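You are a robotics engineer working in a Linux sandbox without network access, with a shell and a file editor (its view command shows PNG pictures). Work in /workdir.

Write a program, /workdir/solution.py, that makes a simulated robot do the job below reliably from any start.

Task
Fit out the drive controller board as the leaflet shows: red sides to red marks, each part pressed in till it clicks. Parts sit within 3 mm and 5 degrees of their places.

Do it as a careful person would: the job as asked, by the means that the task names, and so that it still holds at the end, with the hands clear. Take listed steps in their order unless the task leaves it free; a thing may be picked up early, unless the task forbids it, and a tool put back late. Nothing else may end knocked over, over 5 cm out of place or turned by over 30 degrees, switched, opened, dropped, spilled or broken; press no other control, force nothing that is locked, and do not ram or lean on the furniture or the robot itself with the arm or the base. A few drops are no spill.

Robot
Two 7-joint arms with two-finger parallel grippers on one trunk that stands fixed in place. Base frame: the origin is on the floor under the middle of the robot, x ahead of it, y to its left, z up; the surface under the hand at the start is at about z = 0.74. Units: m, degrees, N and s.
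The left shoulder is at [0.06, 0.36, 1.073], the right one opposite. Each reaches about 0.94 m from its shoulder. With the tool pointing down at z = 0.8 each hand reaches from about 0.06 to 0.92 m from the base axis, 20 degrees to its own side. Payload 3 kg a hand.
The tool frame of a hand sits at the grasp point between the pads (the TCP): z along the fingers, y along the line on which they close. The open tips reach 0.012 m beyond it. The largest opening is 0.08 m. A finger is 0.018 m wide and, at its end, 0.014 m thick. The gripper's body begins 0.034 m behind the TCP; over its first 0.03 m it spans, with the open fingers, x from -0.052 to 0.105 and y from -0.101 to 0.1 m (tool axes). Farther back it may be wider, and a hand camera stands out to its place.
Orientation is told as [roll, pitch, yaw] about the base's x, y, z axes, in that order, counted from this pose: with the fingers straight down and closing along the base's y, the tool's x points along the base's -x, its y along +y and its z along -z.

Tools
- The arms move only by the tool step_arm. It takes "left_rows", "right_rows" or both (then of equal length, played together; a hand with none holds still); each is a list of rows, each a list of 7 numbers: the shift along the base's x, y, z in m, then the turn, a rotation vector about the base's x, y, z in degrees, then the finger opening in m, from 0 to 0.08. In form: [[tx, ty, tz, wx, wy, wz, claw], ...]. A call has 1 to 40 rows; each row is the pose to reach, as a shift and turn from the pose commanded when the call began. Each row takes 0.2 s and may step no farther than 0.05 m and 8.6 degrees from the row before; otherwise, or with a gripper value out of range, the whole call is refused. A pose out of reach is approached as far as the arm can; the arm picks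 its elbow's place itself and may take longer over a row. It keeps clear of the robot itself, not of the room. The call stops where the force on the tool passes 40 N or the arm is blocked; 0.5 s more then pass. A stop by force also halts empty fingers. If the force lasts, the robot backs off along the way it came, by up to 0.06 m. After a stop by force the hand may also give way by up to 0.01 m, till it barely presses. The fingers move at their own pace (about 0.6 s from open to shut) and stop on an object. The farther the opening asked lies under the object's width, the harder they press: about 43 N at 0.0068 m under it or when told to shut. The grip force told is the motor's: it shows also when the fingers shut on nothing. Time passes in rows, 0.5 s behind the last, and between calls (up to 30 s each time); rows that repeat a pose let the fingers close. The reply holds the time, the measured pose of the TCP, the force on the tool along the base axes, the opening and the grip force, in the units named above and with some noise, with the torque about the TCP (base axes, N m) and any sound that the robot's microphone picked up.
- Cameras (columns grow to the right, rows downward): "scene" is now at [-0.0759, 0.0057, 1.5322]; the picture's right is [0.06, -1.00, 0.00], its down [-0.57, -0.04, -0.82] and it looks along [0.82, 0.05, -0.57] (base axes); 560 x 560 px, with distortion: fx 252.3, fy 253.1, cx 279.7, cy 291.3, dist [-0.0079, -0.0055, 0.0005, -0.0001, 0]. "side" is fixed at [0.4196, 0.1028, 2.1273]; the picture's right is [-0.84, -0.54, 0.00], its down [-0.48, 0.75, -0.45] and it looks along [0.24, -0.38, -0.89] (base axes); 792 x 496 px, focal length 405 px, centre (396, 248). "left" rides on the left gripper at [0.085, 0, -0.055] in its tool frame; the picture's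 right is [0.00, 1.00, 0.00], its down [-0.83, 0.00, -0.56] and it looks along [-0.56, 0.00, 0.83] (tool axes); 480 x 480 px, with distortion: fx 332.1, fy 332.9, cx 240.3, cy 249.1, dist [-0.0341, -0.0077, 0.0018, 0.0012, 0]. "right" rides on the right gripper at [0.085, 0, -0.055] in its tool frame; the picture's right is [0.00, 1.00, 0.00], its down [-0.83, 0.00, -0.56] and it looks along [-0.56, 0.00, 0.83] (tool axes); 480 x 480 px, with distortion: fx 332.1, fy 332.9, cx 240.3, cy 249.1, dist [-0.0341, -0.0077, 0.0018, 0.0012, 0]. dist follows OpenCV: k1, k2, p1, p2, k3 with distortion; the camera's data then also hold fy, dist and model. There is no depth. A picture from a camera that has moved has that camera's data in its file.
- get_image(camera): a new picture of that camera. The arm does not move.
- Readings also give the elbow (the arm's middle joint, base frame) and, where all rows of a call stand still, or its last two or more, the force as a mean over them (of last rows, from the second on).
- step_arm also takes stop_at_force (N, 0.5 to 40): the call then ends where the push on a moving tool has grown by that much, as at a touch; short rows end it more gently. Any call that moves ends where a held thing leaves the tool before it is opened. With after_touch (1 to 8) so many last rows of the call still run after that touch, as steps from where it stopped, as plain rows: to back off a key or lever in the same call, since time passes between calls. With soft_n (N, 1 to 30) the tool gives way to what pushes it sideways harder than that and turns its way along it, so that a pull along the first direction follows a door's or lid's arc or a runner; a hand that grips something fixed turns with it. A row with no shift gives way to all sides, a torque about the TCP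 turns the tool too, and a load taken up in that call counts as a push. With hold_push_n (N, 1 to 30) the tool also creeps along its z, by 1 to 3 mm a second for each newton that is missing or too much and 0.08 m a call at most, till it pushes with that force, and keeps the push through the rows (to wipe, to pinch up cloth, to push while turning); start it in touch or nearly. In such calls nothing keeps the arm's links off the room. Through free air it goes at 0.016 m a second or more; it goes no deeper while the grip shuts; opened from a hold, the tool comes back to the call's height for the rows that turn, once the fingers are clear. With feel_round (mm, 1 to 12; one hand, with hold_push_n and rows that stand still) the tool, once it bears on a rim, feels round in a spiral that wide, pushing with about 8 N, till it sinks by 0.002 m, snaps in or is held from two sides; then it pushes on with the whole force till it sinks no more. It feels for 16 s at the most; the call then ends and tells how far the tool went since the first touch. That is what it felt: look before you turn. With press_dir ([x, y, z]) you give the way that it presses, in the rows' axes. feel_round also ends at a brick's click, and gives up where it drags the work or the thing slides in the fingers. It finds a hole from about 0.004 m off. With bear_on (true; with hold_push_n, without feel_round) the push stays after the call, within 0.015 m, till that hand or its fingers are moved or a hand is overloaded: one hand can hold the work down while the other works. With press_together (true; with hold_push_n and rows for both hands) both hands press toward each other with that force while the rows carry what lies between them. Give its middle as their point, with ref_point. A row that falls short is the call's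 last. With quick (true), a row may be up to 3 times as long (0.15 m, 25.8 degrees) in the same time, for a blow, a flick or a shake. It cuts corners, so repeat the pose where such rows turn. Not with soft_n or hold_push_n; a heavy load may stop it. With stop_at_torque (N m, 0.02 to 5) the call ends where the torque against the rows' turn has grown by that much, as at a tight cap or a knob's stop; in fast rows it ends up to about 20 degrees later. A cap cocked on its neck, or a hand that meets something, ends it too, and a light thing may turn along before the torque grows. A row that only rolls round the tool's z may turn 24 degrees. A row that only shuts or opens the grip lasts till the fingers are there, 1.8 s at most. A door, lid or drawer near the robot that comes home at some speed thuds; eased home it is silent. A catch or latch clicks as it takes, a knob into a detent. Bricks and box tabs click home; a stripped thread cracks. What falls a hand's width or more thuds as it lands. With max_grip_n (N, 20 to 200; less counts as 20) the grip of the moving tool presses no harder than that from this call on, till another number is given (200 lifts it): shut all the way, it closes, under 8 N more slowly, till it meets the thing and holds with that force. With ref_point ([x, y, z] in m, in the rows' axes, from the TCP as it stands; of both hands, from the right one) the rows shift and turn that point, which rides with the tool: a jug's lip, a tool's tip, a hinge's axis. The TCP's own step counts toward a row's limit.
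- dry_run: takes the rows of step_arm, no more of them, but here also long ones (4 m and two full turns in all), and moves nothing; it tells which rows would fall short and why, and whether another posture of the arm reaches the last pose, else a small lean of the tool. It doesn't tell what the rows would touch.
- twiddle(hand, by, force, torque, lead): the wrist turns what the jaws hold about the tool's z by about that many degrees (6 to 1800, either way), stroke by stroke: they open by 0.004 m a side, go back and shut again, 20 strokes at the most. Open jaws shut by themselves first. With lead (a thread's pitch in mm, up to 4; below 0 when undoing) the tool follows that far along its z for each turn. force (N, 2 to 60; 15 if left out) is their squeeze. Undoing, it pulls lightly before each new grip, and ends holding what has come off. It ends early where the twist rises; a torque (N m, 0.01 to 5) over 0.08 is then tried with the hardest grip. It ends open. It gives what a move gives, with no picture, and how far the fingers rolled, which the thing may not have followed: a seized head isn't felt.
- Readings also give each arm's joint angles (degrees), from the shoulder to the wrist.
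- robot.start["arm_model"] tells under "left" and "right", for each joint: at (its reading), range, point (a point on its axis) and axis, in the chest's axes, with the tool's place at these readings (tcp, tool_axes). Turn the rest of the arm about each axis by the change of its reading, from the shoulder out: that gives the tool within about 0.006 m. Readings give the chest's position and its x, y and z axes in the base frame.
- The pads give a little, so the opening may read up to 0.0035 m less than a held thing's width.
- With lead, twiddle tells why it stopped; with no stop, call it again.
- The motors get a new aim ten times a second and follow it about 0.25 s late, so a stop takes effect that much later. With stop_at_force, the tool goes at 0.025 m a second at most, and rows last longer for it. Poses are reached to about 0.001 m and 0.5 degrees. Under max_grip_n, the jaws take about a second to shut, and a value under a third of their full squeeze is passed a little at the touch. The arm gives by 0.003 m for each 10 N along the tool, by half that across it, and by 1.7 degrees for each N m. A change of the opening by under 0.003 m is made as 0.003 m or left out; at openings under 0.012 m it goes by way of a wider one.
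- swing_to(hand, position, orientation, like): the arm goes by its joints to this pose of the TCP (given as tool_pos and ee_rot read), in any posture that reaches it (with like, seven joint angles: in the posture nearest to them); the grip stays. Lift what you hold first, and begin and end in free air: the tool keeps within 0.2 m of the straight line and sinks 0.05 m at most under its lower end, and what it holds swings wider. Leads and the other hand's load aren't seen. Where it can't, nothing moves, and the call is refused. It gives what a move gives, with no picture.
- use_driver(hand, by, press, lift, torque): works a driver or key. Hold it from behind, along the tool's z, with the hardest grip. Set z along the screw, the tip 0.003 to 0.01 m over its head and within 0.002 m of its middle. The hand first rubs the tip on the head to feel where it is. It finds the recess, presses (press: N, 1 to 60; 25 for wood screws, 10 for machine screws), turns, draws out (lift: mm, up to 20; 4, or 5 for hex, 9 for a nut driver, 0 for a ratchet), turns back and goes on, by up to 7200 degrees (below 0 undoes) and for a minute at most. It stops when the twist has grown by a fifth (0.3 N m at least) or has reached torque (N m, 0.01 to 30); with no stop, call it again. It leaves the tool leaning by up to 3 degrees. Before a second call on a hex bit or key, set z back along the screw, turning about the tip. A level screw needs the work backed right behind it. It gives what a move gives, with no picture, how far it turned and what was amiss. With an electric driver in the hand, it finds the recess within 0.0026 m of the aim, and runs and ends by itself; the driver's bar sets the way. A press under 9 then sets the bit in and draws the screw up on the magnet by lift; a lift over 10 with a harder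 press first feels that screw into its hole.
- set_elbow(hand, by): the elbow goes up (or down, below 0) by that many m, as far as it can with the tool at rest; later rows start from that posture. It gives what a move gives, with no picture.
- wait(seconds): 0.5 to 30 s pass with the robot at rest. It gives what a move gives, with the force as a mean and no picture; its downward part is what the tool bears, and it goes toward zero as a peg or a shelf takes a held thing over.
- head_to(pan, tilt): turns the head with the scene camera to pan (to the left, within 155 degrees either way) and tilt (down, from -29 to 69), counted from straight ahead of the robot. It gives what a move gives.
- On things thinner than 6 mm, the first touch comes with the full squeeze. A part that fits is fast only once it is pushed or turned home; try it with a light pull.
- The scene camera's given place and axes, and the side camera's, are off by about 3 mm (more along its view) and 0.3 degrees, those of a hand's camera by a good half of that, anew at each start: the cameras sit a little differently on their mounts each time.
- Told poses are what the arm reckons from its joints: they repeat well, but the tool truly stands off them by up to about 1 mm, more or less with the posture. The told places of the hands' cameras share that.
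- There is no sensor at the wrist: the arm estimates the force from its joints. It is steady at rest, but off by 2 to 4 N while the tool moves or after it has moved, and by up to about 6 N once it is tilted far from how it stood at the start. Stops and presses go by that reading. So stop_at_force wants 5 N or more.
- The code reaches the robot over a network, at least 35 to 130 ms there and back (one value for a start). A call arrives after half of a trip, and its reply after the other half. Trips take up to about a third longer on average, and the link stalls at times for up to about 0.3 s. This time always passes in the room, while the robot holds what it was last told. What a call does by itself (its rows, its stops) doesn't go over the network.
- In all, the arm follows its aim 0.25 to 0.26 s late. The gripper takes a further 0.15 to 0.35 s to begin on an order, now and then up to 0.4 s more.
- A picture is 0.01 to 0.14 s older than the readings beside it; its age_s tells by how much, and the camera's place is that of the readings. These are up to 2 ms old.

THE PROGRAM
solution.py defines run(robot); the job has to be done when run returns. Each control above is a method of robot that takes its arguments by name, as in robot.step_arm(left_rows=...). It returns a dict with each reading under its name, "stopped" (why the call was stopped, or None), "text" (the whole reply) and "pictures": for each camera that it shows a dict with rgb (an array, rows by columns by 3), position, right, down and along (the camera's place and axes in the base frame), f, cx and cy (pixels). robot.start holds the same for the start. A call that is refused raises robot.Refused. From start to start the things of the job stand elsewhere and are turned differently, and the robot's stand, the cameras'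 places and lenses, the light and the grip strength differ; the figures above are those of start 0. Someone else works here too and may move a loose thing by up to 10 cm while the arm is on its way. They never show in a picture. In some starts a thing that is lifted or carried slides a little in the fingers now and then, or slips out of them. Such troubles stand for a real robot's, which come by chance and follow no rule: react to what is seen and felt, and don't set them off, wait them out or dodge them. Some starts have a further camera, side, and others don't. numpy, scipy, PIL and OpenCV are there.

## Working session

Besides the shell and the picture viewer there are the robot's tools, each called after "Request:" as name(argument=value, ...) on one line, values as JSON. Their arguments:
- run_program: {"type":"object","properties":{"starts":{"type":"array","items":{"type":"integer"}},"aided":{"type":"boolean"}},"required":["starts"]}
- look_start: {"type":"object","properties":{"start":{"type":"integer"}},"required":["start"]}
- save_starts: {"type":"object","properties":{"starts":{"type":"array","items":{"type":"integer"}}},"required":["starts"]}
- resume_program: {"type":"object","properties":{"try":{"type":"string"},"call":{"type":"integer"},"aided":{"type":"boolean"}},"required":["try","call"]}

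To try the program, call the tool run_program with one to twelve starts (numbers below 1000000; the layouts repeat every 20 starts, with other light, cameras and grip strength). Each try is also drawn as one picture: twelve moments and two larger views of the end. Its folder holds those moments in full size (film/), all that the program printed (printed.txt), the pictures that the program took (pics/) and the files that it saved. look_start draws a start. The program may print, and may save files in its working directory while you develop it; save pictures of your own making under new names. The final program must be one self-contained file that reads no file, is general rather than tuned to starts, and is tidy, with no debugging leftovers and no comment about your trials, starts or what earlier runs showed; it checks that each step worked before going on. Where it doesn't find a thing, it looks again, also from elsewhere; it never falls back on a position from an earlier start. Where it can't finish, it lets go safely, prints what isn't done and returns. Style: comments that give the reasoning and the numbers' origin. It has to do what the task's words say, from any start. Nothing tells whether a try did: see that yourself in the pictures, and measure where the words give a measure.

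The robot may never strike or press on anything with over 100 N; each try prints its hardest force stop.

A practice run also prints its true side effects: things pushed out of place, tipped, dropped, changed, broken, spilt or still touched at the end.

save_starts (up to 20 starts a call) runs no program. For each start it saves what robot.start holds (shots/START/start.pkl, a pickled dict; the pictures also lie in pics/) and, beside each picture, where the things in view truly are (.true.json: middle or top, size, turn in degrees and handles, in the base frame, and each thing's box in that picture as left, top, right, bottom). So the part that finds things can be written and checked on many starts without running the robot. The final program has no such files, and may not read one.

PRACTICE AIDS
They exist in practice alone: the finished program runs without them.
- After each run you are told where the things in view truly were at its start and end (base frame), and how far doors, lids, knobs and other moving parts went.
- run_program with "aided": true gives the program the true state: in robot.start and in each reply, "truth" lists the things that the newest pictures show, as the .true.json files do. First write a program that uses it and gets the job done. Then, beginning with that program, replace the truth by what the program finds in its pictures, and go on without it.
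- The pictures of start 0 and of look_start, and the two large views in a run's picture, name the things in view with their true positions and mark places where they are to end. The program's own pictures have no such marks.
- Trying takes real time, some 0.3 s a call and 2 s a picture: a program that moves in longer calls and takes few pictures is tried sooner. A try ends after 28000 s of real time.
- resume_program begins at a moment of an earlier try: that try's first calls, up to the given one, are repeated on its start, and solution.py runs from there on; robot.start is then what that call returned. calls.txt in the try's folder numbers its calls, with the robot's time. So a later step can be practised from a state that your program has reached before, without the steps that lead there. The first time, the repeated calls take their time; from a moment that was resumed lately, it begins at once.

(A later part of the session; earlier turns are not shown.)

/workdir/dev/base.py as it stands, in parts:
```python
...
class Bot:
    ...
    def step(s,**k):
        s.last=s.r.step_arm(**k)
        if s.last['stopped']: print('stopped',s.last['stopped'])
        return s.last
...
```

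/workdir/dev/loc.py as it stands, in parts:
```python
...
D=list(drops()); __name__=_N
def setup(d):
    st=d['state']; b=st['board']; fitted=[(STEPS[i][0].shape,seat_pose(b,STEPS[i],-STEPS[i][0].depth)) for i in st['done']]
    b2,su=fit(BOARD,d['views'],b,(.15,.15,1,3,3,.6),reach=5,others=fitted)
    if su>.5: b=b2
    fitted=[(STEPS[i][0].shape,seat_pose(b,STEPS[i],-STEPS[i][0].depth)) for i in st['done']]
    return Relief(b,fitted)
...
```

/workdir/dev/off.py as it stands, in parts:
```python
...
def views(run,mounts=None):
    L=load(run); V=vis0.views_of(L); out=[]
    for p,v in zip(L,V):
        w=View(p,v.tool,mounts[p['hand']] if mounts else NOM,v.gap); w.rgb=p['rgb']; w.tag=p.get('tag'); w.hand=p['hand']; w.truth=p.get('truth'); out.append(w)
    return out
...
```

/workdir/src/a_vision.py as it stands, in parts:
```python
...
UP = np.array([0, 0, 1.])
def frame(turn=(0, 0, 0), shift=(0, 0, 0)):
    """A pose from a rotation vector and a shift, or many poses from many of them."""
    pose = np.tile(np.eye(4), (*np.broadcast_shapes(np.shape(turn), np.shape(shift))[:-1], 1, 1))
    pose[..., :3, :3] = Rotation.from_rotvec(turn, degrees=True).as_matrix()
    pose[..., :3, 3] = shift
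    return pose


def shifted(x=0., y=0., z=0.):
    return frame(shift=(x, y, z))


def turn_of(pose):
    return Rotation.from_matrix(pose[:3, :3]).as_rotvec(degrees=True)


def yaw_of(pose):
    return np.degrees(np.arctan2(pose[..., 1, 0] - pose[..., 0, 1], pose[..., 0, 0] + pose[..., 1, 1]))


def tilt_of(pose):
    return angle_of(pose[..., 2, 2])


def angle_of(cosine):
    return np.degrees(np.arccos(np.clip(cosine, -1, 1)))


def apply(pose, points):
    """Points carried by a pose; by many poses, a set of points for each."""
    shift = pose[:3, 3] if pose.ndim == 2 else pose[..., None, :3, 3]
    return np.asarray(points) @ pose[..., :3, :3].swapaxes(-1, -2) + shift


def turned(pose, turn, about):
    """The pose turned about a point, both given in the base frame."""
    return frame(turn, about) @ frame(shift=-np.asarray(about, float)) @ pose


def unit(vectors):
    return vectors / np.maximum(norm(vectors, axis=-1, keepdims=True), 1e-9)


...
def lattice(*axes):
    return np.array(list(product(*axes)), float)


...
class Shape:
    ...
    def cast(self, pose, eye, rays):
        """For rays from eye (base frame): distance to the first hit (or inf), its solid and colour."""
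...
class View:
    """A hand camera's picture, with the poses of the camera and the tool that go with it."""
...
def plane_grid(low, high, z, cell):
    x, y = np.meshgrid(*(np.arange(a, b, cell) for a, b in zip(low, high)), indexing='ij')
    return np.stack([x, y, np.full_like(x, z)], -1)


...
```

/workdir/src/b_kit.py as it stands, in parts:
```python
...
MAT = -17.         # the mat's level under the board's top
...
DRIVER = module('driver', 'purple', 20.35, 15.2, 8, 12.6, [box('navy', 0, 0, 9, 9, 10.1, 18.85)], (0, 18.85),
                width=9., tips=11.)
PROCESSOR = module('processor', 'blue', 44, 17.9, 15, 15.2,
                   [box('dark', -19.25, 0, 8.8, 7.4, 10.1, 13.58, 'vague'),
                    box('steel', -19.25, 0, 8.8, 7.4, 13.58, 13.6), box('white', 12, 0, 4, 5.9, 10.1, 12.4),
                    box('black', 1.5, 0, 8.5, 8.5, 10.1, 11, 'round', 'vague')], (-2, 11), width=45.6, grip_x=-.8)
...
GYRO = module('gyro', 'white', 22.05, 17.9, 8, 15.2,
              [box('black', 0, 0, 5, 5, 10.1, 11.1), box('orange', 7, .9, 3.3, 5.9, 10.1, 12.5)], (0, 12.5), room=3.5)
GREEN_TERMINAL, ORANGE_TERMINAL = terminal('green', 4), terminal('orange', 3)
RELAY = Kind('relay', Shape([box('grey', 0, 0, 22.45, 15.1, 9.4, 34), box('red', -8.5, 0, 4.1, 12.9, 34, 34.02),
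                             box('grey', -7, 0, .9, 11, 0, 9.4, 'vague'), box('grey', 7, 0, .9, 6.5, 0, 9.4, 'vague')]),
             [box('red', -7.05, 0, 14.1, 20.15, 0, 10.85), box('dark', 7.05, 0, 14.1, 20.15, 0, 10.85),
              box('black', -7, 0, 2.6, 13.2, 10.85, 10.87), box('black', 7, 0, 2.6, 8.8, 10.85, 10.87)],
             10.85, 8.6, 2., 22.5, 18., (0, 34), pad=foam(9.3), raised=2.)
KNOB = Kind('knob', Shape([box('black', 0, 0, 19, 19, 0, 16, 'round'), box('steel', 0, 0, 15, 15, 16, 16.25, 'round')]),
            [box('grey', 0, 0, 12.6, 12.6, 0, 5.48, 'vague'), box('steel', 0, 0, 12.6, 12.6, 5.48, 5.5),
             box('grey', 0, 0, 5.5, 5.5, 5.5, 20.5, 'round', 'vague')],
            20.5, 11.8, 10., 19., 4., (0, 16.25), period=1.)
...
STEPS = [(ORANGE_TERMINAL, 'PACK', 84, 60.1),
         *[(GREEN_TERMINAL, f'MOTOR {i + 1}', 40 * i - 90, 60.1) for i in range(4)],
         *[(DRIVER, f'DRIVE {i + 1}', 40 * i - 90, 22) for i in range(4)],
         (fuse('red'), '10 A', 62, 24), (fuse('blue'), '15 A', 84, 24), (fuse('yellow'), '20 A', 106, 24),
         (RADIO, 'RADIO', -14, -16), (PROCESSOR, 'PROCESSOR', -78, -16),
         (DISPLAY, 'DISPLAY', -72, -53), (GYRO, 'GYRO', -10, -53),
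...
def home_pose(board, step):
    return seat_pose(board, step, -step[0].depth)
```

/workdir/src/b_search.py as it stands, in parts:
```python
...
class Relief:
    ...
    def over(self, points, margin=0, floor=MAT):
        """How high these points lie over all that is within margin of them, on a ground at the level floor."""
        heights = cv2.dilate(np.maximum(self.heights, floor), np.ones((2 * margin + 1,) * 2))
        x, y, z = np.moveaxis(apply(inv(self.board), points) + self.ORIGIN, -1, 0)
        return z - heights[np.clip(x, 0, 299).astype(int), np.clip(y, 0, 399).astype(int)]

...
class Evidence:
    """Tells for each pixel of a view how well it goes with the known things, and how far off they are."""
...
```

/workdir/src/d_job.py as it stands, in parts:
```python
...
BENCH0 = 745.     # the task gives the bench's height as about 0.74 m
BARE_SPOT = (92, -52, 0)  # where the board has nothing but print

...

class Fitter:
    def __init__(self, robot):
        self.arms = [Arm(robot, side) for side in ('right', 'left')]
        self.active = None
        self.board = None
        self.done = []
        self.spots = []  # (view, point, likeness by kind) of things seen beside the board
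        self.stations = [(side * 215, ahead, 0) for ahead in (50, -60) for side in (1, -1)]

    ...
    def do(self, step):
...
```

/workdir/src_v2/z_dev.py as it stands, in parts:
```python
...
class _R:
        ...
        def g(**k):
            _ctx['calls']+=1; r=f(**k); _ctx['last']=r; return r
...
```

```bash
cd /workdir && cat > src/c_arm.py <<'EOF'


# ------------------------------------------------------------------ the arms

TOOL_DOWN = np.diag([-1., 1, -1, 1])
TIP = 12.        # the fingertips lie this far beyond the TCP
WRIST = 207.     # and the wrist this far behind it (arm model)
REACH = 793.     # of the wrist from the shoulder; the arm is straight at about 806
TWIST = 130.     # how far the hand turns outward from the arm's line before its last joint is near its end
SLANT = .17


class Setback(Exception):
    """Something went otherwise than planned; the step starts again with a look."""


def hand_pose(position, yaw=0.):
    return frame((0, 0, yaw), position) @ TOOL_DOWN


def raised(pose, by):
    return shifted(z=by) @ pose


def at_height(pose, z):
    return raised(pose, z - pose[2, 3])


def lean_of(hand):
    return tilt_of(hand @ TOOL_DOWN)


class Arm:
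    """One arm with its gripper and camera. It keeps track of the commanded pose, as rows count from it."""

    def __init__(self, robot, side):
        self.robot, self.side, self.reply = robot, side, robot.start
        self.aim, self.opening = self.tool, min(self.gap, 80)
        self.outward = 1 if side == 'left' else -1
        self.shoulder = np.array([60., 360. * self.outward, 1073.])
        self.mount = None                    # the camera's pose in the tool frame
        self.part, self.held = None, None    # the kind of part in the fingers, and its pose in the tool frame
        self.clicked = False

    def read(self, name):
        return np.array(self.reply[f'{self.side}_{name}'], float)

    @property
    def tool(self):
        turn = Rotation.from_euler('xyz', self.read('ee_rot'), degrees=True).as_rotvec(degrees=True)
        return frame(turn, self.read('tool_pos') * 1000) @ TOOL_DOWN

    @property
    def gap(self):
        return float(self.read('finger_gap')) * 1000

    @property
    def load(self):
        return float(self.read('contact_force')[2])

    def reaches(self, poses):
        wrist = poses[..., :3, 3] - WRIST * poses[..., :3, 2] - self.shoulder
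        yaw = yaw_of(poses @ TOOL_DOWN)
        twist = self.outward * (yaw - np.degrees(np.arctan2(wrist[..., 1], wrist[..., 0])))
        return (norm(wrist, axis=-1) <= REACH) & (twist < TWIST) & (np.abs(yaw) < 170)

    def hanging(self, pose):
        """How far the fingers or the part in them reach under the TCP."""
        if not self.part:
            return TIP
        return max(TIP, pose[2, 3] - apply(pose @ self.held, self.part.shape.corners)[:, 2].min())

    def look(self):
        picture = self.robot.get_image(camera=self.side)['pictures'][self.side]
        if self.mount is None:
            told = shifted(*np.array(picture['position']) * 1000)
            axes = np.array([picture['right'], picture['down'], picture['along']]).T
            told[:3, :3] = Rotation.from_matrix(axes).as_matrix()
            self.mount = inv(self.tool) @ told
        return View(picture, self.tool, self.mount, self.gap)

    def path(self, goals, step, turn=7.):
        """Poses in steps from the commanded one through the goals.

        Turns are counted from the hanging hand, so that the wrist never goes the long way round.
        """
        ends = [np.r_[turn_of(pose @ TOOL_DOWN), pose[:3, 3]] for pose in (self.aim, *goals)]
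        poses = []
        for a, b in zip(ends, ends[1:]):
            count = int(np.ceil(max(norm(b[:3] - a[:3]) / turn, norm(b[3:] - a[3:]) / step, 1)))
            poses += [frame(row[:3], row[3:]) @ TOOL_DOWN for row in np.linspace(a, b, count + 1)[1:]]
        return poses

    def rows(self, poses):
        rows = [[*(pose[:3, 3] - self.aim[:3, 3]) / 1000, *turn_of(pose @ inv(self.aim)), self.opening / 1000]
                for pose in poses]
        return {f'{self.side}_rows': np.array(rows).tolist()}

    def manages(self, *goals):
        """Whether the robot itself expects to get through these poses."""
        try:
            return 'short' not in self.robot.dry_run(**self.rows(self.path(goals, 150, 20)))['text']
        except self.robot.Refused:
            return False

    def move(self, *goals, opening=None, step=40., rest=1, pressing=False, **options):
        """Goes through these poses and tells whether it got there."""
        if opening is not None:
            self.opening, self.part = float(np.clip(opening, 0, 80)), None
        path = self.path(goals, step)
        path += path[-1:] * rest
        for first in range(0, len(path), 24):  # 24 rows of 7 degrees stay under half a turn
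            poses, gap = path[first:first + 24], self.gap
            self.reply = self.robot.step_arm(**self.rows(poses), **options)
            self.clicked |= any(sound in self.reply['text'] for sound in ('snap', 'click'))
            # A stop, or a pose out of reach, leaves the command where the hand is.
            short = self.reply['stopped'] or not pressing and norm((self.tool - poses[-1])[:3, 3]) > 2.5
            self.aim = self.tool if short else poses[-1]
            if self.part and (self.gap < gap - 2.5 or 'left the tool' in self.reply['text']):
                self.part = None
                raise Setback('it slipped out of the fingers')
            if short:
                return False
        return True

    def grip(self, opening):
        """Moves only the fingers, and gives them time to get there."""
        self.move(self.aim, opening=opening, rest=3, pressing=True)

    def land(self, goal, point, within):
        """Comes down to a pose so that a point of the tool frame is within so many mm of its place.

        Every approach ends about 0.3 mm off at random, and friction swallows small corrections.
        So the approach is repeated, less the mean error so far, till one of them ends well.
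        """
        spot, bias = apply(goal, point), np.zeros(6)
        for count in range(1, 11):
            aim = shifted(*-bias[3:]) @ turned(goal, -bias[:3], spot)
            if not self.move(raised(aim, 8), aim, step=4):
                break
            error = np.r_[turn_of(self.tool @ inv(goal)), apply(self.tool, point) - spot]
            if norm(error[3:5]) < within * (1 + count / 12) and norm(error[:3]) < .7:
                break
            bias += error / (count + .4)

    def push(self, line, by):
        """Lowers the command along the upright through the pose line.

        Held back by the work, the arm springs: 2 N for each mm that the command runs ahead. It also
        tries to straighten, which would shove the board, so the command slants toward the shoulder.
        """
        z = self.aim[2, 3] - by
        ahead = self.tool[2, 3] - z if self.load > 4 else 0
        inward = unit((self.shoulder - line[:3, 3])[:2])
        self.move(shifted(*inward * SLANT * max(ahead, 0)) @ at_height(line, z), step=1.5, rest=2, pressing=True)

    def relax(self):
        """Takes the push off without lifting."""
        self.move(self.tool, step=4, pressing=True)
EOF
cat > src/c_plan.py <<'EOF'


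# ------------------------------------------------------------------ gripping a part that lies anyhow

BARE_SPOT = (92, -58, 0)               # where the board has nothing but print
OPEN_SIDE = np.array([.9, -.436, 0])   # from there a leaning hand hangs over the board's edge and bare mat
LEANS = range(0, 21, 4)


def grip_pose(kind, lean=0.):
    """The usual grip: the tool's pose in the part's frame. The hand may lean back, for more reach."""
    lowest = 9 * np.sin(np.radians(lean))  # a leaning fingertip dips by half its width
    pads = TIP - 5                          # the middle of the pads' hold, beyond the TCP
    return shifted(kind.grip_x, 0, kind.tips + 5 + lowest) @ frame((lean, 0, 0)) @ hand_pose((0, 0, pads), 90)


def skin(spacing, *boxes):
    """Points over the surfaces of boxes, each given by its ranges in x, y and z."""
    points = []
    for ranges in np.array(boxes, float):
        grid = lattice(*(np.linspace(low, high, int((high - low) / spacing) + 2) for low, high in ranges))
        points.append(grid[(grid[..., None] == ranges).any((1, 2))])
    return np.vstack(points)


# In the tool frame: a fingertip with its pad at y = 0, its shank, and the hand's body, cable box, camera
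# and wrist. The task gives the outer measures; the others are from the other hand's pictures.
FINGERTIP = skin(4, ((-9, 9), (0, 14), (0, TIP)))
FINGER = np.vstack([FINGERTIP, skin(9, ((-11, 11), (5, 21), (-34, -5)))])
HAND = skin(13, ((-24, 24), (-101, 101), (-46, -34)), ((-52, -40), (-30, 30), (-52, -40)),
            ((74, 86), (-24, 24), (-53, -41)), ((93, 105), (-24, 24), (-72, -60)), ((-55, 55), (-55, 55), (-87, -75)))


def finger_points(hands, openings, finger=FINGER):
    one = finger + np.multiply.outer(openings / 2, (0, 1, 0))[..., None, :]
    return apply(hands, np.concatenate([one, one * (1, -1, 1)], -2))


def headroom(relief, hands, openings, floor=MAT):
    """How far hands at these poses could sink before they meet something."""
    return np.minimum(relief.over(finger_points(hands, openings), 1, floor).min(-1),
                      relief.over(apply(hands, HAND), 7, floor).min(-1) - 2)


class Grips:
    """All ways to hold a kind of part: tool poses in its frame, with their widths and a cost for a poor hold.

    Costs are counted in moves: 1 is as bad as having to set the part down and take it once more.
    """

    def __init__(self, kind):
        shape = kind.shape
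        self.centre = np.average((shape.low + shape.high) / 2, 0, (shape.high - shape.low).prod(1))
        corners = np.vstack([lattice(*zip(low, high)) for low, high in zip(shape.low, shape.high)])
        self.hull = corners[ConvexHull(corners).vertices]
        tables, ups = [(np.array([grip_pose(kind, lean) for lean in LEANS]), [kind.width] * len(LEANS), [0] * len(LEANS))], []
        for line, u, v in (np.roll(np.eye(3), -axis, 0) for axis in range(3)):
            # How far the part stands out toward either finger, over a plane through its centre.
            grid = plane_grid((-25, -25), (25, 25), 0, .7).reshape(-1, 3) @ (u, v, line)
            out = np.array([500 - 500 * shape.cast(np.eye(4), self.centre + eye, grid - eye)[0]
                            for eye in (500 * line, -500 * line)])
            solid = np.isfinite(out).all(0)
            for angle in np.radians(range(0, 360, 5)):
                ups.append(np.cos(angle) * u + np.sin(angle) * v)
                tables.append(self.holds(line, ups[-1], np.float32(grid[solid]), out[:, None, solid]))
        self.poses, self.widths, self.costs = map(np.concatenate, zip(*tables))
        self.usual = np.arange(len(self.poses)) < len(LEANS)
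        # Let go with each of these ways up, give or take 4 degrees, it topples into a resting pose.
        self.ups = np.array(ups)
        rests = self.settled(unit(self.ups[:, None] + np.random.default_rng(0).normal(0, .07, (12, 3))))
        tilts, falls = angle_of(rests[..., 2]), angle_of((rests * self.ups[:, None]).sum(2))
        self.rest_tilts = np.median(tilts, 1)
        self.rest_costs = tilts.mean(1) / 60 + (falls.mean(1) / 45) ** 2

    def holds(self, line, ahead, grid, out):
        """The grips that close along line with the fingers pointing ahead, at various depths and offsets."""
        across = np.cross(line, ahead)
        deep, aside = np.float32(lattice(np.arange(-9, 13, 1.5), range(-9, 10, 3))).T[..., None]
        inside = np.minimum(deep - grid @ np.float32(ahead), 9 - np.abs(grid @ np.float32(across) - aside))
        faces = np.where(inside > -1, out, -99).max(2)
        # The pads give by about 0.7 mm, and hold fully only what is 3 mm inside their rim.
        touch = np.clip(inside / 3, 0, 1) * (out > faces[..., None] - .7) * .7 ** 2
        area = touch.sum(2) + .001
        middles = touch @ grid / area[..., None]
        costs = 5 / area.min(0) + .02 * norm(middles.mean(0), axis=1) + .1 * norm(middles[0] - middles[1], axis=1)
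        poses = frame(shift=self.centre + np.outer(faces[0] - faces[1], line) / 2 + (deep - TIP) * ahead + aside * across)
        poses[:, :3, :3] = np.c_[across, line, ahead]
        keep = (costs < 1.5) & (faces.sum(0) > 3.5)
        return (np.vstack([poses[keep], poses[keep] @ frame((0, 0, 180))]),
                np.tile(faces.sum(0)[keep], 2), np.tile(costs[keep], 2))

    def settled(self, ups):
        """Rolls the part over its lowest corner, a degree or so at a time, the way its weight pulls."""
        arms = self.centre - self.hull
        for _ in range(200):
            arm = arms[(ups @ arms.T).argmax(-1)]
            ups = unit(ups - unit(arm - ups * (arm * ups).sum(-1, keepdims=True)) / 45)
        return ups


grips_of = cache(Grips)


@dataclass
class Move:
    cost: float
    arm: Arm
    part: np.ndarray      # where the part is
    grip: np.ndarray      # the tool's pose in the part's frame, once it is gripped
    width: float
    opening: float
    take: np.ndarray      # the tool's pose to grip it
    leave: np.ndarray     # and to let it go
    final: bool           # in its socket rather than on the bare spot


class Planner:
    """Weighs the ways to take a stray part and either start it in its socket or lay it down better.

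    One move turns it by about a quarter at most, as the hand can lean only so far either way.
    """

    def __init__(self, step, pose, relief, views, failed):
        self.step, self.kind, self.relief, self.grips = step, step[0], relief, grips_of(step[0])
        self.evidence = [Evidence(view, [*relief.things, (self.kind.shape, pose)]) for view in views]
        self.pose, self.failed = pose, failed
        # The hand's poses over the bare spot, by yaw and lean; its camera keeps it from leaning far that way.
        self.releases = np.array([[frame((0, 0, yaw), apply(relief.board, BARE_SPOT)) @ frame((0, lean, 0)) @ TOOL_DOWN
                                   for lean in range(-45, 61, 5)] for yaw in range(-165, 166, 15)])

    def takes(self, part, ease):
        """The grips that are free: their numbers, the hand's poses, its openings and the costs.

        The line of closing may be brought up to ease degrees nearer the level; the pads then square the part.
        """
        grips, relief = self.grips, self.relief
        lines = grips.poses[:, :3, 1] @ part[:3, :3].T
        eased = np.clip(90 - angle_of(lines[:, 2]), -ease, ease)
        hands = turned(part, unit(np.cross(UP, lines)) * eased[:, None], apply(part, grips.centre)) @ grips.poses
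        openings = grips.widths + 6 + .3 * np.abs(eased)
        i = np.flatnonzero((lean_of(hands) < 63) & (np.abs(hands[:, 2, 1]) < .5) & (np.abs(eased) >= ease / 3))
        # The fingers go no lower than the part, since what it lies on may be unknown.
        lowest = apply(part, grips.hull)[:, 2].min()
        floor = min(MAT, lowest - relief.board[2, 3])
        i = i[finger_points(hands[i], openings[i], FINGERTIP)[..., 2].min(-1) > lowest + .3]
        i = i[headroom(relief, hands[i], openings[i], floor) > .2]
        hands, openings = hands[i], openings[i]
        tips = finger_points(hands, openings, FINGERTIP)
        tight = relief.over(tips, 3, floor).min(-1) < 0
        # Foam and loose parts aren't in the relief. A point is in one where two views show no known thing behind it.
        known = np.array([seen.read(seen.known, tips, np.nan) for seen in self.evidence])
        crowded = (((known < 0).sum(0) > 1) & ~(known > 0).any(0)).mean(-1)
        on_board = lowest > relief.board[2, 3] - 3
        costs = (grips.costs[i] + np.abs(eased[i]) * grips.widths[i] / 600 + .6 * tight + 4 * crowded
                 + (lean_of(hands) / (90 if on_board else 35)) ** 2 + (hands[:, 2, 1] / .35) ** 2)
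        for hand in self.failed:
            costs += 1.5 * np.exp(-norm((hands - hand)[:, :3, 3], axis=1) / 8 - norm((hands - hand)[:, :3, 2], axis=1))
        return i, hands, openings, costs

    def insertions(self, arm, i):
        """The hand's poses at the socket for these grips, and their costs."""
        grips = self.grips
        hands = home_pose(self.relief.board, self.step) @ grips.poses[i]
        free = headroom(self.relief, hands, grips.widths[i] + 5) > 0
        # The usual grip of a part that stood level is known best, and a leaning hand pushes less straight.
        best = grips.usual[i] & (tilt_of(self.pose) < 6)
        costs = np.where(best, 0, np.where(free, 1.5 + (lean_of(hands) / 50) ** 2, np.inf))
        return raised(hands, self.kind.depth), np.where(arm.reaches(hands), costs, np.inf)

    def layings(self, arm, i):
        """The hand's best poses over the bare spot for these grips, and the cost of what is then left to do."""
        grips, releases, board = self.grips, self.releases, self.relief.board[:3, :3]
        held = inv(grips.poses[i])
        ups = releases[0, :, 2, :3]
        heights = -(apply(held, grips.hull) @ ups.T).min(1)
        rest = (np.float32(ups @ held[:, :3, :3]) @ np.float32(grips.ups.T)).argmax(2)
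        widths, width_of = np.unique(np.ceil(grips.widths[i] / 3) * 3, return_inverse=True)
        least = np.array([.3 - headroom(self.relief, releases, width + 5) for width in widths])[width_of]

        def along(axis, direction):
            return np.einsum('nj,ylj->nyl', held[:, :3, axis], board @ direction @ releases[..., :3, :3])

        # Upright it should face the way of its socket; else lie so that a hand on the open side can roll it.
        tilts = grips.rest_tilts[rest][:, None]
        facing = along(0, (1, 0, 0)) if self.kind.period == 360 else np.abs(along(0, (1, 0, 0)))
        awry = np.where(tilts < 45, np.maximum(1.2 - 2 * facing, .1 - .1 * facing),
                        4 - 4 * np.where(tilts < 135, along(2, OPEN_SIDE), np.abs(along(1, OPEN_SIDE))))
        costs = 1 + grips.rest_costs[rest][:, None] + np.minimum(awry, 1) + (lean_of(releases) / 90) ** 2
        costs[(heights[:, None] < least) | ~arm.reaches(raised(releases, 15))] = np.inf
        yaw, lean = np.unravel_index(costs.reshape(len(i), -1).argmin(1), releases.shape[:2])
        each = np.arange(len(i))
        return frame(shift=np.outer(heights[each, lean], UP)) @ releases[yaw, lean], costs[each, yaw, lean]

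    def moves(self, arms):
        """The best moves, best first and no two of them much alike."""
        moves = []
        for spin, ease in product((0,) if self.kind.period == 360 else (0, 180), (0, 15)):
            part = self.pose @ frame((0, 0, spin))
            takes = self.takes(part, ease)
            for arm in arms:
                i, hands, openings, costs = (each[arm.reaches(takes[1])] for each in takes)
                for final, ending in ((True, self.insertions), (False, self.layings)) if len(i) else ():
                    leaves, rest = ending(arm, i)
                    moves += [Move(costs[k] + rest[k], arm, part, self.grips.poses[i[k]], self.grips.widths[i[k]],
                                   openings[k], hands[k], leaves[k], final) for k in np.flatnonzero(np.isfinite(rest))]
        offered = []
        for move in sorted(moves, key=lambda move: move.cost):
            if all(move.arm is not other.arm or move.final != other.final
                   or norm((move.take - other.take)[:3, :3]) > .15 for other in offered):
                offered.append(move)
                yield move
EOF
python - <<'EOF'
s=open('/workdir/src/d_job.py').read()
a=s.index('BARE_SPOT = '); b=s.index('class Fitter')
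open('/workdir/src/d_job.py','w').write(s[:a]+'\n\n'+s[b:])
EOF
cat > dev/plan.py <<'EOF'
exec(open('/workdir/dev/loc.py').read())
R79=pickle.load(open('/workdir/dev/loc79.pkl','rb'))
class FR: start=pickle.load(open('/workdir/shots/0/start.pkl','rb'))
ARMS=[Arm(FR,s) for s in ('right','left')]
def desc(m):
    end=m.leave@inv(m.grip); ax='xyz'[np.abs(m.grip[:3,1]).argmax()]
    return '%.1f %s %s w%.0f L%.0f%s'%(m.cost,m.arm.side[0],ax,m.width,lean_of(m.take),' SOCK L%.0f'%lean_of(m.leave) if m.final else ' L%.0f>t%.0f'%(lean_of(m.leave),tilt_of(end)))
def chain(i):
    d=D[i]; rel=setup(d); pose=R79[i][0][1]; out=[]; views=d['views']; g=grips_of(d['step'][0]); t0=time.time(); t=tilt_of(pose)
    for n in range(7):
        P=Planner(d['step'],pose,rel,views,[]) 
        if n: P.evidence=[type('E',(),{'known':0,'read':lambda s,a,p,h:np.ones(p.shape[:-1])})()]
        m=next(P.moves(ARMS),None)
        if m is None: out.append('NONE'); break
        out.append(desc(m))
        if m.final: break
        pose=m.leave@inv(m.grip); up=pose[2,:3]; rest=g.settled(unit(up+np.random.normal(0,.02,3))[None])[0]
        rest=g.ups[(g.ups@rest).argmax()]
        pose=turned(pose,Rotation.align_vectors(UP,pose[:3,:3]@rest)[0].as_rotvec(degrees=True),pose[:3,3])
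        pose=raised(pose,rel.board[2,3]-apply(pose,g.hull)[:,2].min()); views=views[:1]
    return '%d %s t%.0f (%.0fs): '%(i,d['step'][1],t,(time.time()-t0)/len(out))+' | '.join(out)
def chains(idx):
    import multiprocessing as mp
    cv2.setNumThreads(1)
    with mp.get_context('fork').Pool(2) as p:
        for l in p.imap(chain,sorted(idx,key=lambda i:D[i]['step'][0].name),3): print(l,flush=True)
EOF
cat > /tmp/t.py <<'EOF'
exec(open('/workdir/dev/plan.py').read())
for k in (GREEN_TERMINAL,DRIVER,STEPS[9][0],RELAY,KNOB,GYRO,PROCESSOR):
    t=time.time(); g=grips_of(k); print(k.name,len(g.poses),g.centre,'%.1fs'%(time.time()-t))
    print('  about x',g.rest_tilts[18:54:2].round().astype(int).tolist()); print('  about y',g.rest_tilts[72:109:2].round().astype(int).tolist())
print(len(FINGER),len(HAND))
print(chain(0)); print(chain(11))
EOF
OMP_NUM_THREADS=1 python /tmp/t.py
```

```text
green terminal block 38416 [ 0.    0.9  11.64] 1.2s
  about x [0, 0, 71, 81, 87, 89, 90, 90, 90, 90, 90, 90, 90, 90, 141, 180, 179, 179]
  about y [0, 0, 1, 1, 1, 90, 90, 90, 90, 90, 90, 90, 90, 179, 179, 179, 179, 179, 179]
driver 22898 [ 0.   -0.   11.15] 0.9s
  about x [1, 1, 1, 91, 109, 109, 110, 109, 109, 109, 109, 110, 110, 110, 109, 110, 179, 179]
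  about y [1, 1, 1, 1, 1, 123, 123, 123, 124, 123, 124, 123, 123, 123, 123, 123, 179, 179, 179]
red fuse 27404 [ 0.    0.   13.06] 0.7s
  about x [87, 87, 87, 87, 88, 88, 88, 88, 88, 89, 88, 89, 89, 179, 179, 179, 179, 180]
  about y [87, 87, 87, 87, 87, 87, 87, 87, 87, 87, 87, 87, 87, 87, 87, 87, 179, 179, 179]
relay 38430 [-0.03  0.   21.41] 1.8s
  about x [1, 1, 90, 90, 90, 90, 90, 90, 90, 90, 90, 90, 90, 90, 90, 135, 179, 179]
  about y [1, 1, 89, 90, 90, 90, 90, 90, 90, 90, 90, 91, 90, 91, 179, 179, 179, 179, 179]
knob 36582 [0.   0.   8.08] 1.2s
  about x [1, 1, 1, 1, 1, 90, 90, 90, 90, 90, 90, 89, 90, 91, 179, 179, 179, 179]
  about y [1, 1, 1, 1, 1, 1, 89, 90, 90, 90, 90, 90, 90, 129, 179, 179, 179, 179, 179]
gyro 20322 [0.31 0.03 8.6 ] 0.9s
  about x [1, 1, 1, 1, 1, 88, 88, 88, 88, 90, 114, 172, 172, 172, 171, 172, 171, 172]
  about y [1, 1, 1, 1, 1, 78, 78, 78, 78, 90, 172, 171, 172, 172, 172, 172, 172, 172, 172]
processor 19292 [-1.62 -0.01  8.93] 1.7s
  about x [1, 1, 1, 1, 27, 88, 89, 90, 90, 90, 113, 155, 171, 177, 177, 177, 178, 178]
  about y [1, 1, 1, 1, 1, 1, 1, 1, 1, 1, 1, 177, 177, 177, 177, 177, 177, 178, 178]
168 434
0 PACK t89 (1s): 2.3 r y w13 L19 L45>t25 | 0.0 r x w16 L0 SOCK L0
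11 20 A t87 (0s): 2.7 r y w19 L3 L0>t90 | 2.7 r y w19 L5 L0>t90 | 2.7 r y w19 L5 L0>t90 | 2.7 r y w19 L5 L0>t90 | 2.7 r y w19 L5 L0>t90 | 2.7 r y w19 L5 L0>t90 | 2.7 r y w19 L5 L0>t90
```

```bash
cd /workdir && python - <<'EOF'
p='src/c_plan.py'; s=open(p).read()
s=s.replace('''        # The usual grip of a part that stood level is known best, and a leaning hand pushes less straight.
        best = grips.usual[i] & (tilt_of(self.pose) < 6)
        costs = np.where(best, 0, np.where(free, 1.5 + (lean_of(hands) / 50) ** 2, np.inf))
''','''        # A leaning hand pushes less straight. So what can stand is first stood up, for the usual grip.
        costs = np.where(free, (lean_of(hands) / 50) ** 2 + (2 if grips.rest_tilts.min() < 45 else 0), np.inf)
        costs[grips.usual[i] & (tilt_of(self.pose) < 6)] = 0
''')
open(p,'w').write(s)
EOF
cat > /tmp/t.py <<'EOF'
exec(open('/workdir/dev/plan.py').read())
chains(range(79))
EOF
OMP_NUM_THREADS=1 python /tmp/t.py | cut -c1-200
```

```text
10 15 A t40 (2s): 0.3 r x w5 L24 SOCK L16
28 15 A t90 (1s): 2.7 r y w19 L0 L0>t90 | 1.4 r y w19 L60 SOCK L25
41 15 A t0 (2s): 0.0 r x w5 L0 SOCK L0
53 15 A t40 (2s): 0.2 r x w5 L24 SOCK L16
63 15 A t41 (2s): 0.3 r x w5 L31 SOCK L10
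14 DISPLAY t2 (1s): 1.1 r y w26 L2 L0>t0 | 0.6 r x w40 L12 SOCK L12
32 DISPLAY t48 (1s): 1.4 r y w26 L33 L10>t5 | 1.7 r y w26 L0 L0>t0 | 0.6 r x w40 L16 SOCK L16
43 DISPLAY t1 (1s): 0.0 r x w40 L1 SOCK L0
57 DISPLAY t1 (1s): 0.0 r x w40 L1 SOCK L0
67 DISPLAY t0 (1s): 0.6 r x w40 L0 SOCK L0
74 DISPLAY t2 (1s): 0.0 r x w40 L2 SOCK L0
5 DRIVE 1 t0 (1s): 0.0 l x w9 L4 SOCK L4
6 DRIVE 2 t2 (1s): 0.5 l x w9 L10 SOCK L8
7 DRIVE 3 t1 (2s): 0.1 l x w9 L1 SOCK L0
8 DRIVE 4 t1 (1s): 0.4 l x w9 L5 SOCK L4
24 DRIVE 1 t0 (2s): 0.1 l x w9 L4 SOCK L4
25 DRIVE 3 t1 (1s): 0.0 l x w9 L5 SOCK L4
26 DRIVE 4 t38 (1s): 1.3 r y w15 L28 L10>t0 | 0.0 r x w9 L0 SOCK L0
37 DRIVE 1 t1 (1s): 0.1 l x w9 L1 SOCK L0
38 DRIVE 2 t38 (1s): 1.4 l y w9 L38 L0>t0 | 0.0 r x w9 L0 SOCK L0
39 DRIVE 3 t108 (1s): 3.0 r x w9 L23 L60>t25 | 0.0 r x w9 L0 SOCK L0
48 DRIVE 1 t1 (1s): 0.1 l x w9 L1 SOCK L0
49 DRIVE 2 t1 (1s): 0.1 l x w9 L1 SOCK L0
50 DRIVE 3 t37 (1s): 1.4 r y w15 L3 L25>t10 | 0.0 r x w9 L0 SOCK L0
51 DRIVE 4 t15 (1s): 1.3 r y w15 L5 L5>t5 | 0.0 r x w9 L0 SOCK L0
1 MOTOR 1 t90 (1s): 2.6 l y w13 L2 L0>t90 | 1.5 r y w13 L35 L45>t10 | 0.0 l x w21 L0 SOCK L0
2 MOTOR 2 t89 (1s): 2.9 l z w20 L1 L0>t90 | 1.5 r y w13 L35 L45>t10 | 0.0 r x w21 L0 SOCK L0
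3 MOTOR 3 t50 (1s): NONE
4 MOTOR 4 t1 (1s): 0.2 l x w21 L13 SOCK L12
20 MOTOR 1 t89 (1s): 2.6 l x w21 L1 L0>t90 | 1.6 r x w21 L40 L40>t10 | 0.0 l x w21 L0 SOCK L0
21 MOTOR 2 t89 (1s): 2.6 l x w21 L1 L0>t90 | 1.6 r x w21 L40 L40>t10 | 0.0 r x w21 L0 SOCK L0
22 MOTOR 3 t89 (1s): 2.6 l x w21 L1 L0>t90 | 1.6 r x w21 L40 L40>t10 | 0.0 r x w21 L0 SOCK L0
23 MOTOR 4 t90 (1s): 2.8 l x w21 L10 L10>t90 | 1.6 r x w21 L40 L40>t10 | 0.0 r x w21 L0 SOCK L0
15 GYRO t3 (1s): 1.1 r y w18 L3 L0>t0 | 0.0 r x w22 L0 SOCK L0
33 GYRO t1 (1s): 0.7 r x w22 L1 SOCK L0
44 GYRO t3 (1s): 1.1 r y w18 L3 L0>t0 | 0.0 r x w22 L0 SOCK L0
58 GYRO t170 (1s): 7.4 r x w22 L0 L0>t180 | 3.2 r y w18 L40 L40>t90 | 1.6 r y w18 L50 L30>t10 | 0.0 r x w22 L0 SOCK L0
68 GYRO t8 (1s): 1.2 r x w22 L8 L0>t0 | 0.0 r x w22 L0 SOCK L0
75 GYRO t77 (1s): 1.9 r y w18 L7 L50>t20 | 0.0 r x w22 L0 SOCK L0
18 SPEED t0 (2s): 1.3 r x w19 L0 SOCK L0
36 SPEED t0 (2s): 0.0 r x w19 L0 SOCK L0
47 SPEED t88 (2s): 2.7 r z w16 L2 L25>t90 | 1.6 r y w19 L35 L40>t15 | 0.0 r x w19 L0 SOCK L0
61 SPEED t1 (2s): 1.1 r y w19 L1 L0>t0 | 0.0 r x w19 L0 SOCK L0
71 SPEED t1 (2s): 0.2 r x w19 L15 SOCK L16
78 SPEED t1 (2s): 0.0 r x w19 L1 SOCK L0
0 PACK t89 (1s): 2.3 r y w13 L19 L45>t25 | 0.0 r x w16 L0 SOCK L0
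19 PACK t2 (2s): 0.0 r x w16 L2 SOCK L0
13 PROCESSOR t1 (1s): 0.0 l x w46 L1 SOCK L0
31 PROCESSOR t177 (1s): 5.5 r y w16 L7 L5>t175 | 4.1 r y w18 L0 L0>t175 | 4.1 r y w18 L0 L0>t175 | 4.1 r y w18 L0 L0>t175 | 4.1 r y w18 L0 L0>t180 | 4.1 r y w18 L0 L0>t175 | 4.1 r y w18 L0 L0>t175
56 PROCESSOR t44 (1s): 1.9 r x w46 L29 L10>t5 | 1.2 r y w18 L0 L0>t0 | 0.6 r x w46 L16 SOCK L16
66 PROCESSOR t1 (1s): 0.0 l x w46 L1 SOCK L0
73 PROCESSOR t1 (1s): 0.0 l x w46 L1 SOCK L0
12 RADIO t3 (1s): 1.7 l x w34 L17 L15>t5 | 0.0 r x w34 L0 SOCK L0
30 RADIO t0 (1s): 1.1 r y w22 L0 L0>t0 | 0.0 r x w34 L0 SOCK L0
55 RADIO t2 (1s): 1.5 r x w34 L2 L0>t0 | 0.0 r x w34 L12 SOCK L12
65 RADIO t0 (1s): 1.8 l x w34 L20 L15>t5 | 0.0 r x w34 L0 SOCK L0
72 RADIO t28 (1s): 1.3 r y w22 L13 L10>t5 | 0.0 r x w34 L12 SOCK L12
9 10 A t1 (2s): 0.8 r y w19 L1 SOCK L0
27 10 A t87 (1s): 2.6 r y w19 L27 SOCK L60
40 10 A t91 (1s): 3.1 r x w5 L51 SOCK L40
52 10 A t89 (1s): 2.7 r y w19 L2 L0>t90 | 1.4 r y w19 L60 SOCK L25
62 10 A t87 (1s): NONE
16 RELAY 1 t49 (2s): 1.4 r x w22 L30 L15>t5 | 0.0 r x w22 L0 SOCK L0
17 RELAY 2 t58 (2s): 1.4 r y w15 L8 L40>t10 | 0.0 r x w22 L0 SOCK L0
34 RELAY 1 t90 (2s): 2.4 r y w15 L25 L60>t5 | 0.0 r x w22 L0 SOCK L0
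35 RELAY 2 t95 (1s): 2.9 r z w25 L14 L10>t90 | 1.6 r x w22 L45 L40>t5 | 0.0 r x w22 L0 SOCK L0
45 RELAY 1 t95 (2s): 2.6 r x w22 L32 L60>t5 | 0.0 r x w22 L0 SOCK L0
46 RELAY 2 t90 (1s): 2.9 r z w25 L3 L30>t90 | 1.6 r x w22 L45 L40>t5 | 0.0 r x w22 L0 SOCK L0
59 RELAY 1 t22 (2s): 1.2 r x w22 L18 L5>t1 | 0.0 r x w22 L0 SOCK L0
60 RELAY 2 t22 (2s): 1.2 r x w22 L8 L10>t5 | 0.0 r x w22 L0 SOCK L0
69 RELAY 1 t95 (1s): 3.0 r z w25 L6 L30>t90 | 1.6 r x w22 L45 L40>t5 | 0.0 r x w22 L0 SOCK L0
70 RELAY 2 t59 (1s): 1.4 r y w15 L9 L40>t10 | 0.0 r x w22 L0 SOCK L0
76 RELAY 1 t89 (2s): 2.3 r x w22 L24 L60>t5 | 0.0 r x w22 L0 SOCK L0
77 RELAY 2 t92 (1s): 2.9 r z w25 L6 L20>t90 | 1.6 r x w22 L45 L40>t5 | 0.0 r x w22 L0 SOCK L0
11 20 A t87 (1s): 2.7 r y w19 L3 L0>t90 | 1.4 r y w19 L60 SOCK L25
29 20 A t78 (1s): 2.6 r y w19 L23 SOCK L55
42 20 A t38 (2s): 0.4 r x w5 L23 SOCK L15
54 20 A t34 (2s): 0.3 r x w5 L14 SOCK L20
64 20 A t81 (1s): 4.1 r z w20 L3 L0>t90 | 1.4 r y w19 L60 SOCK L25
```

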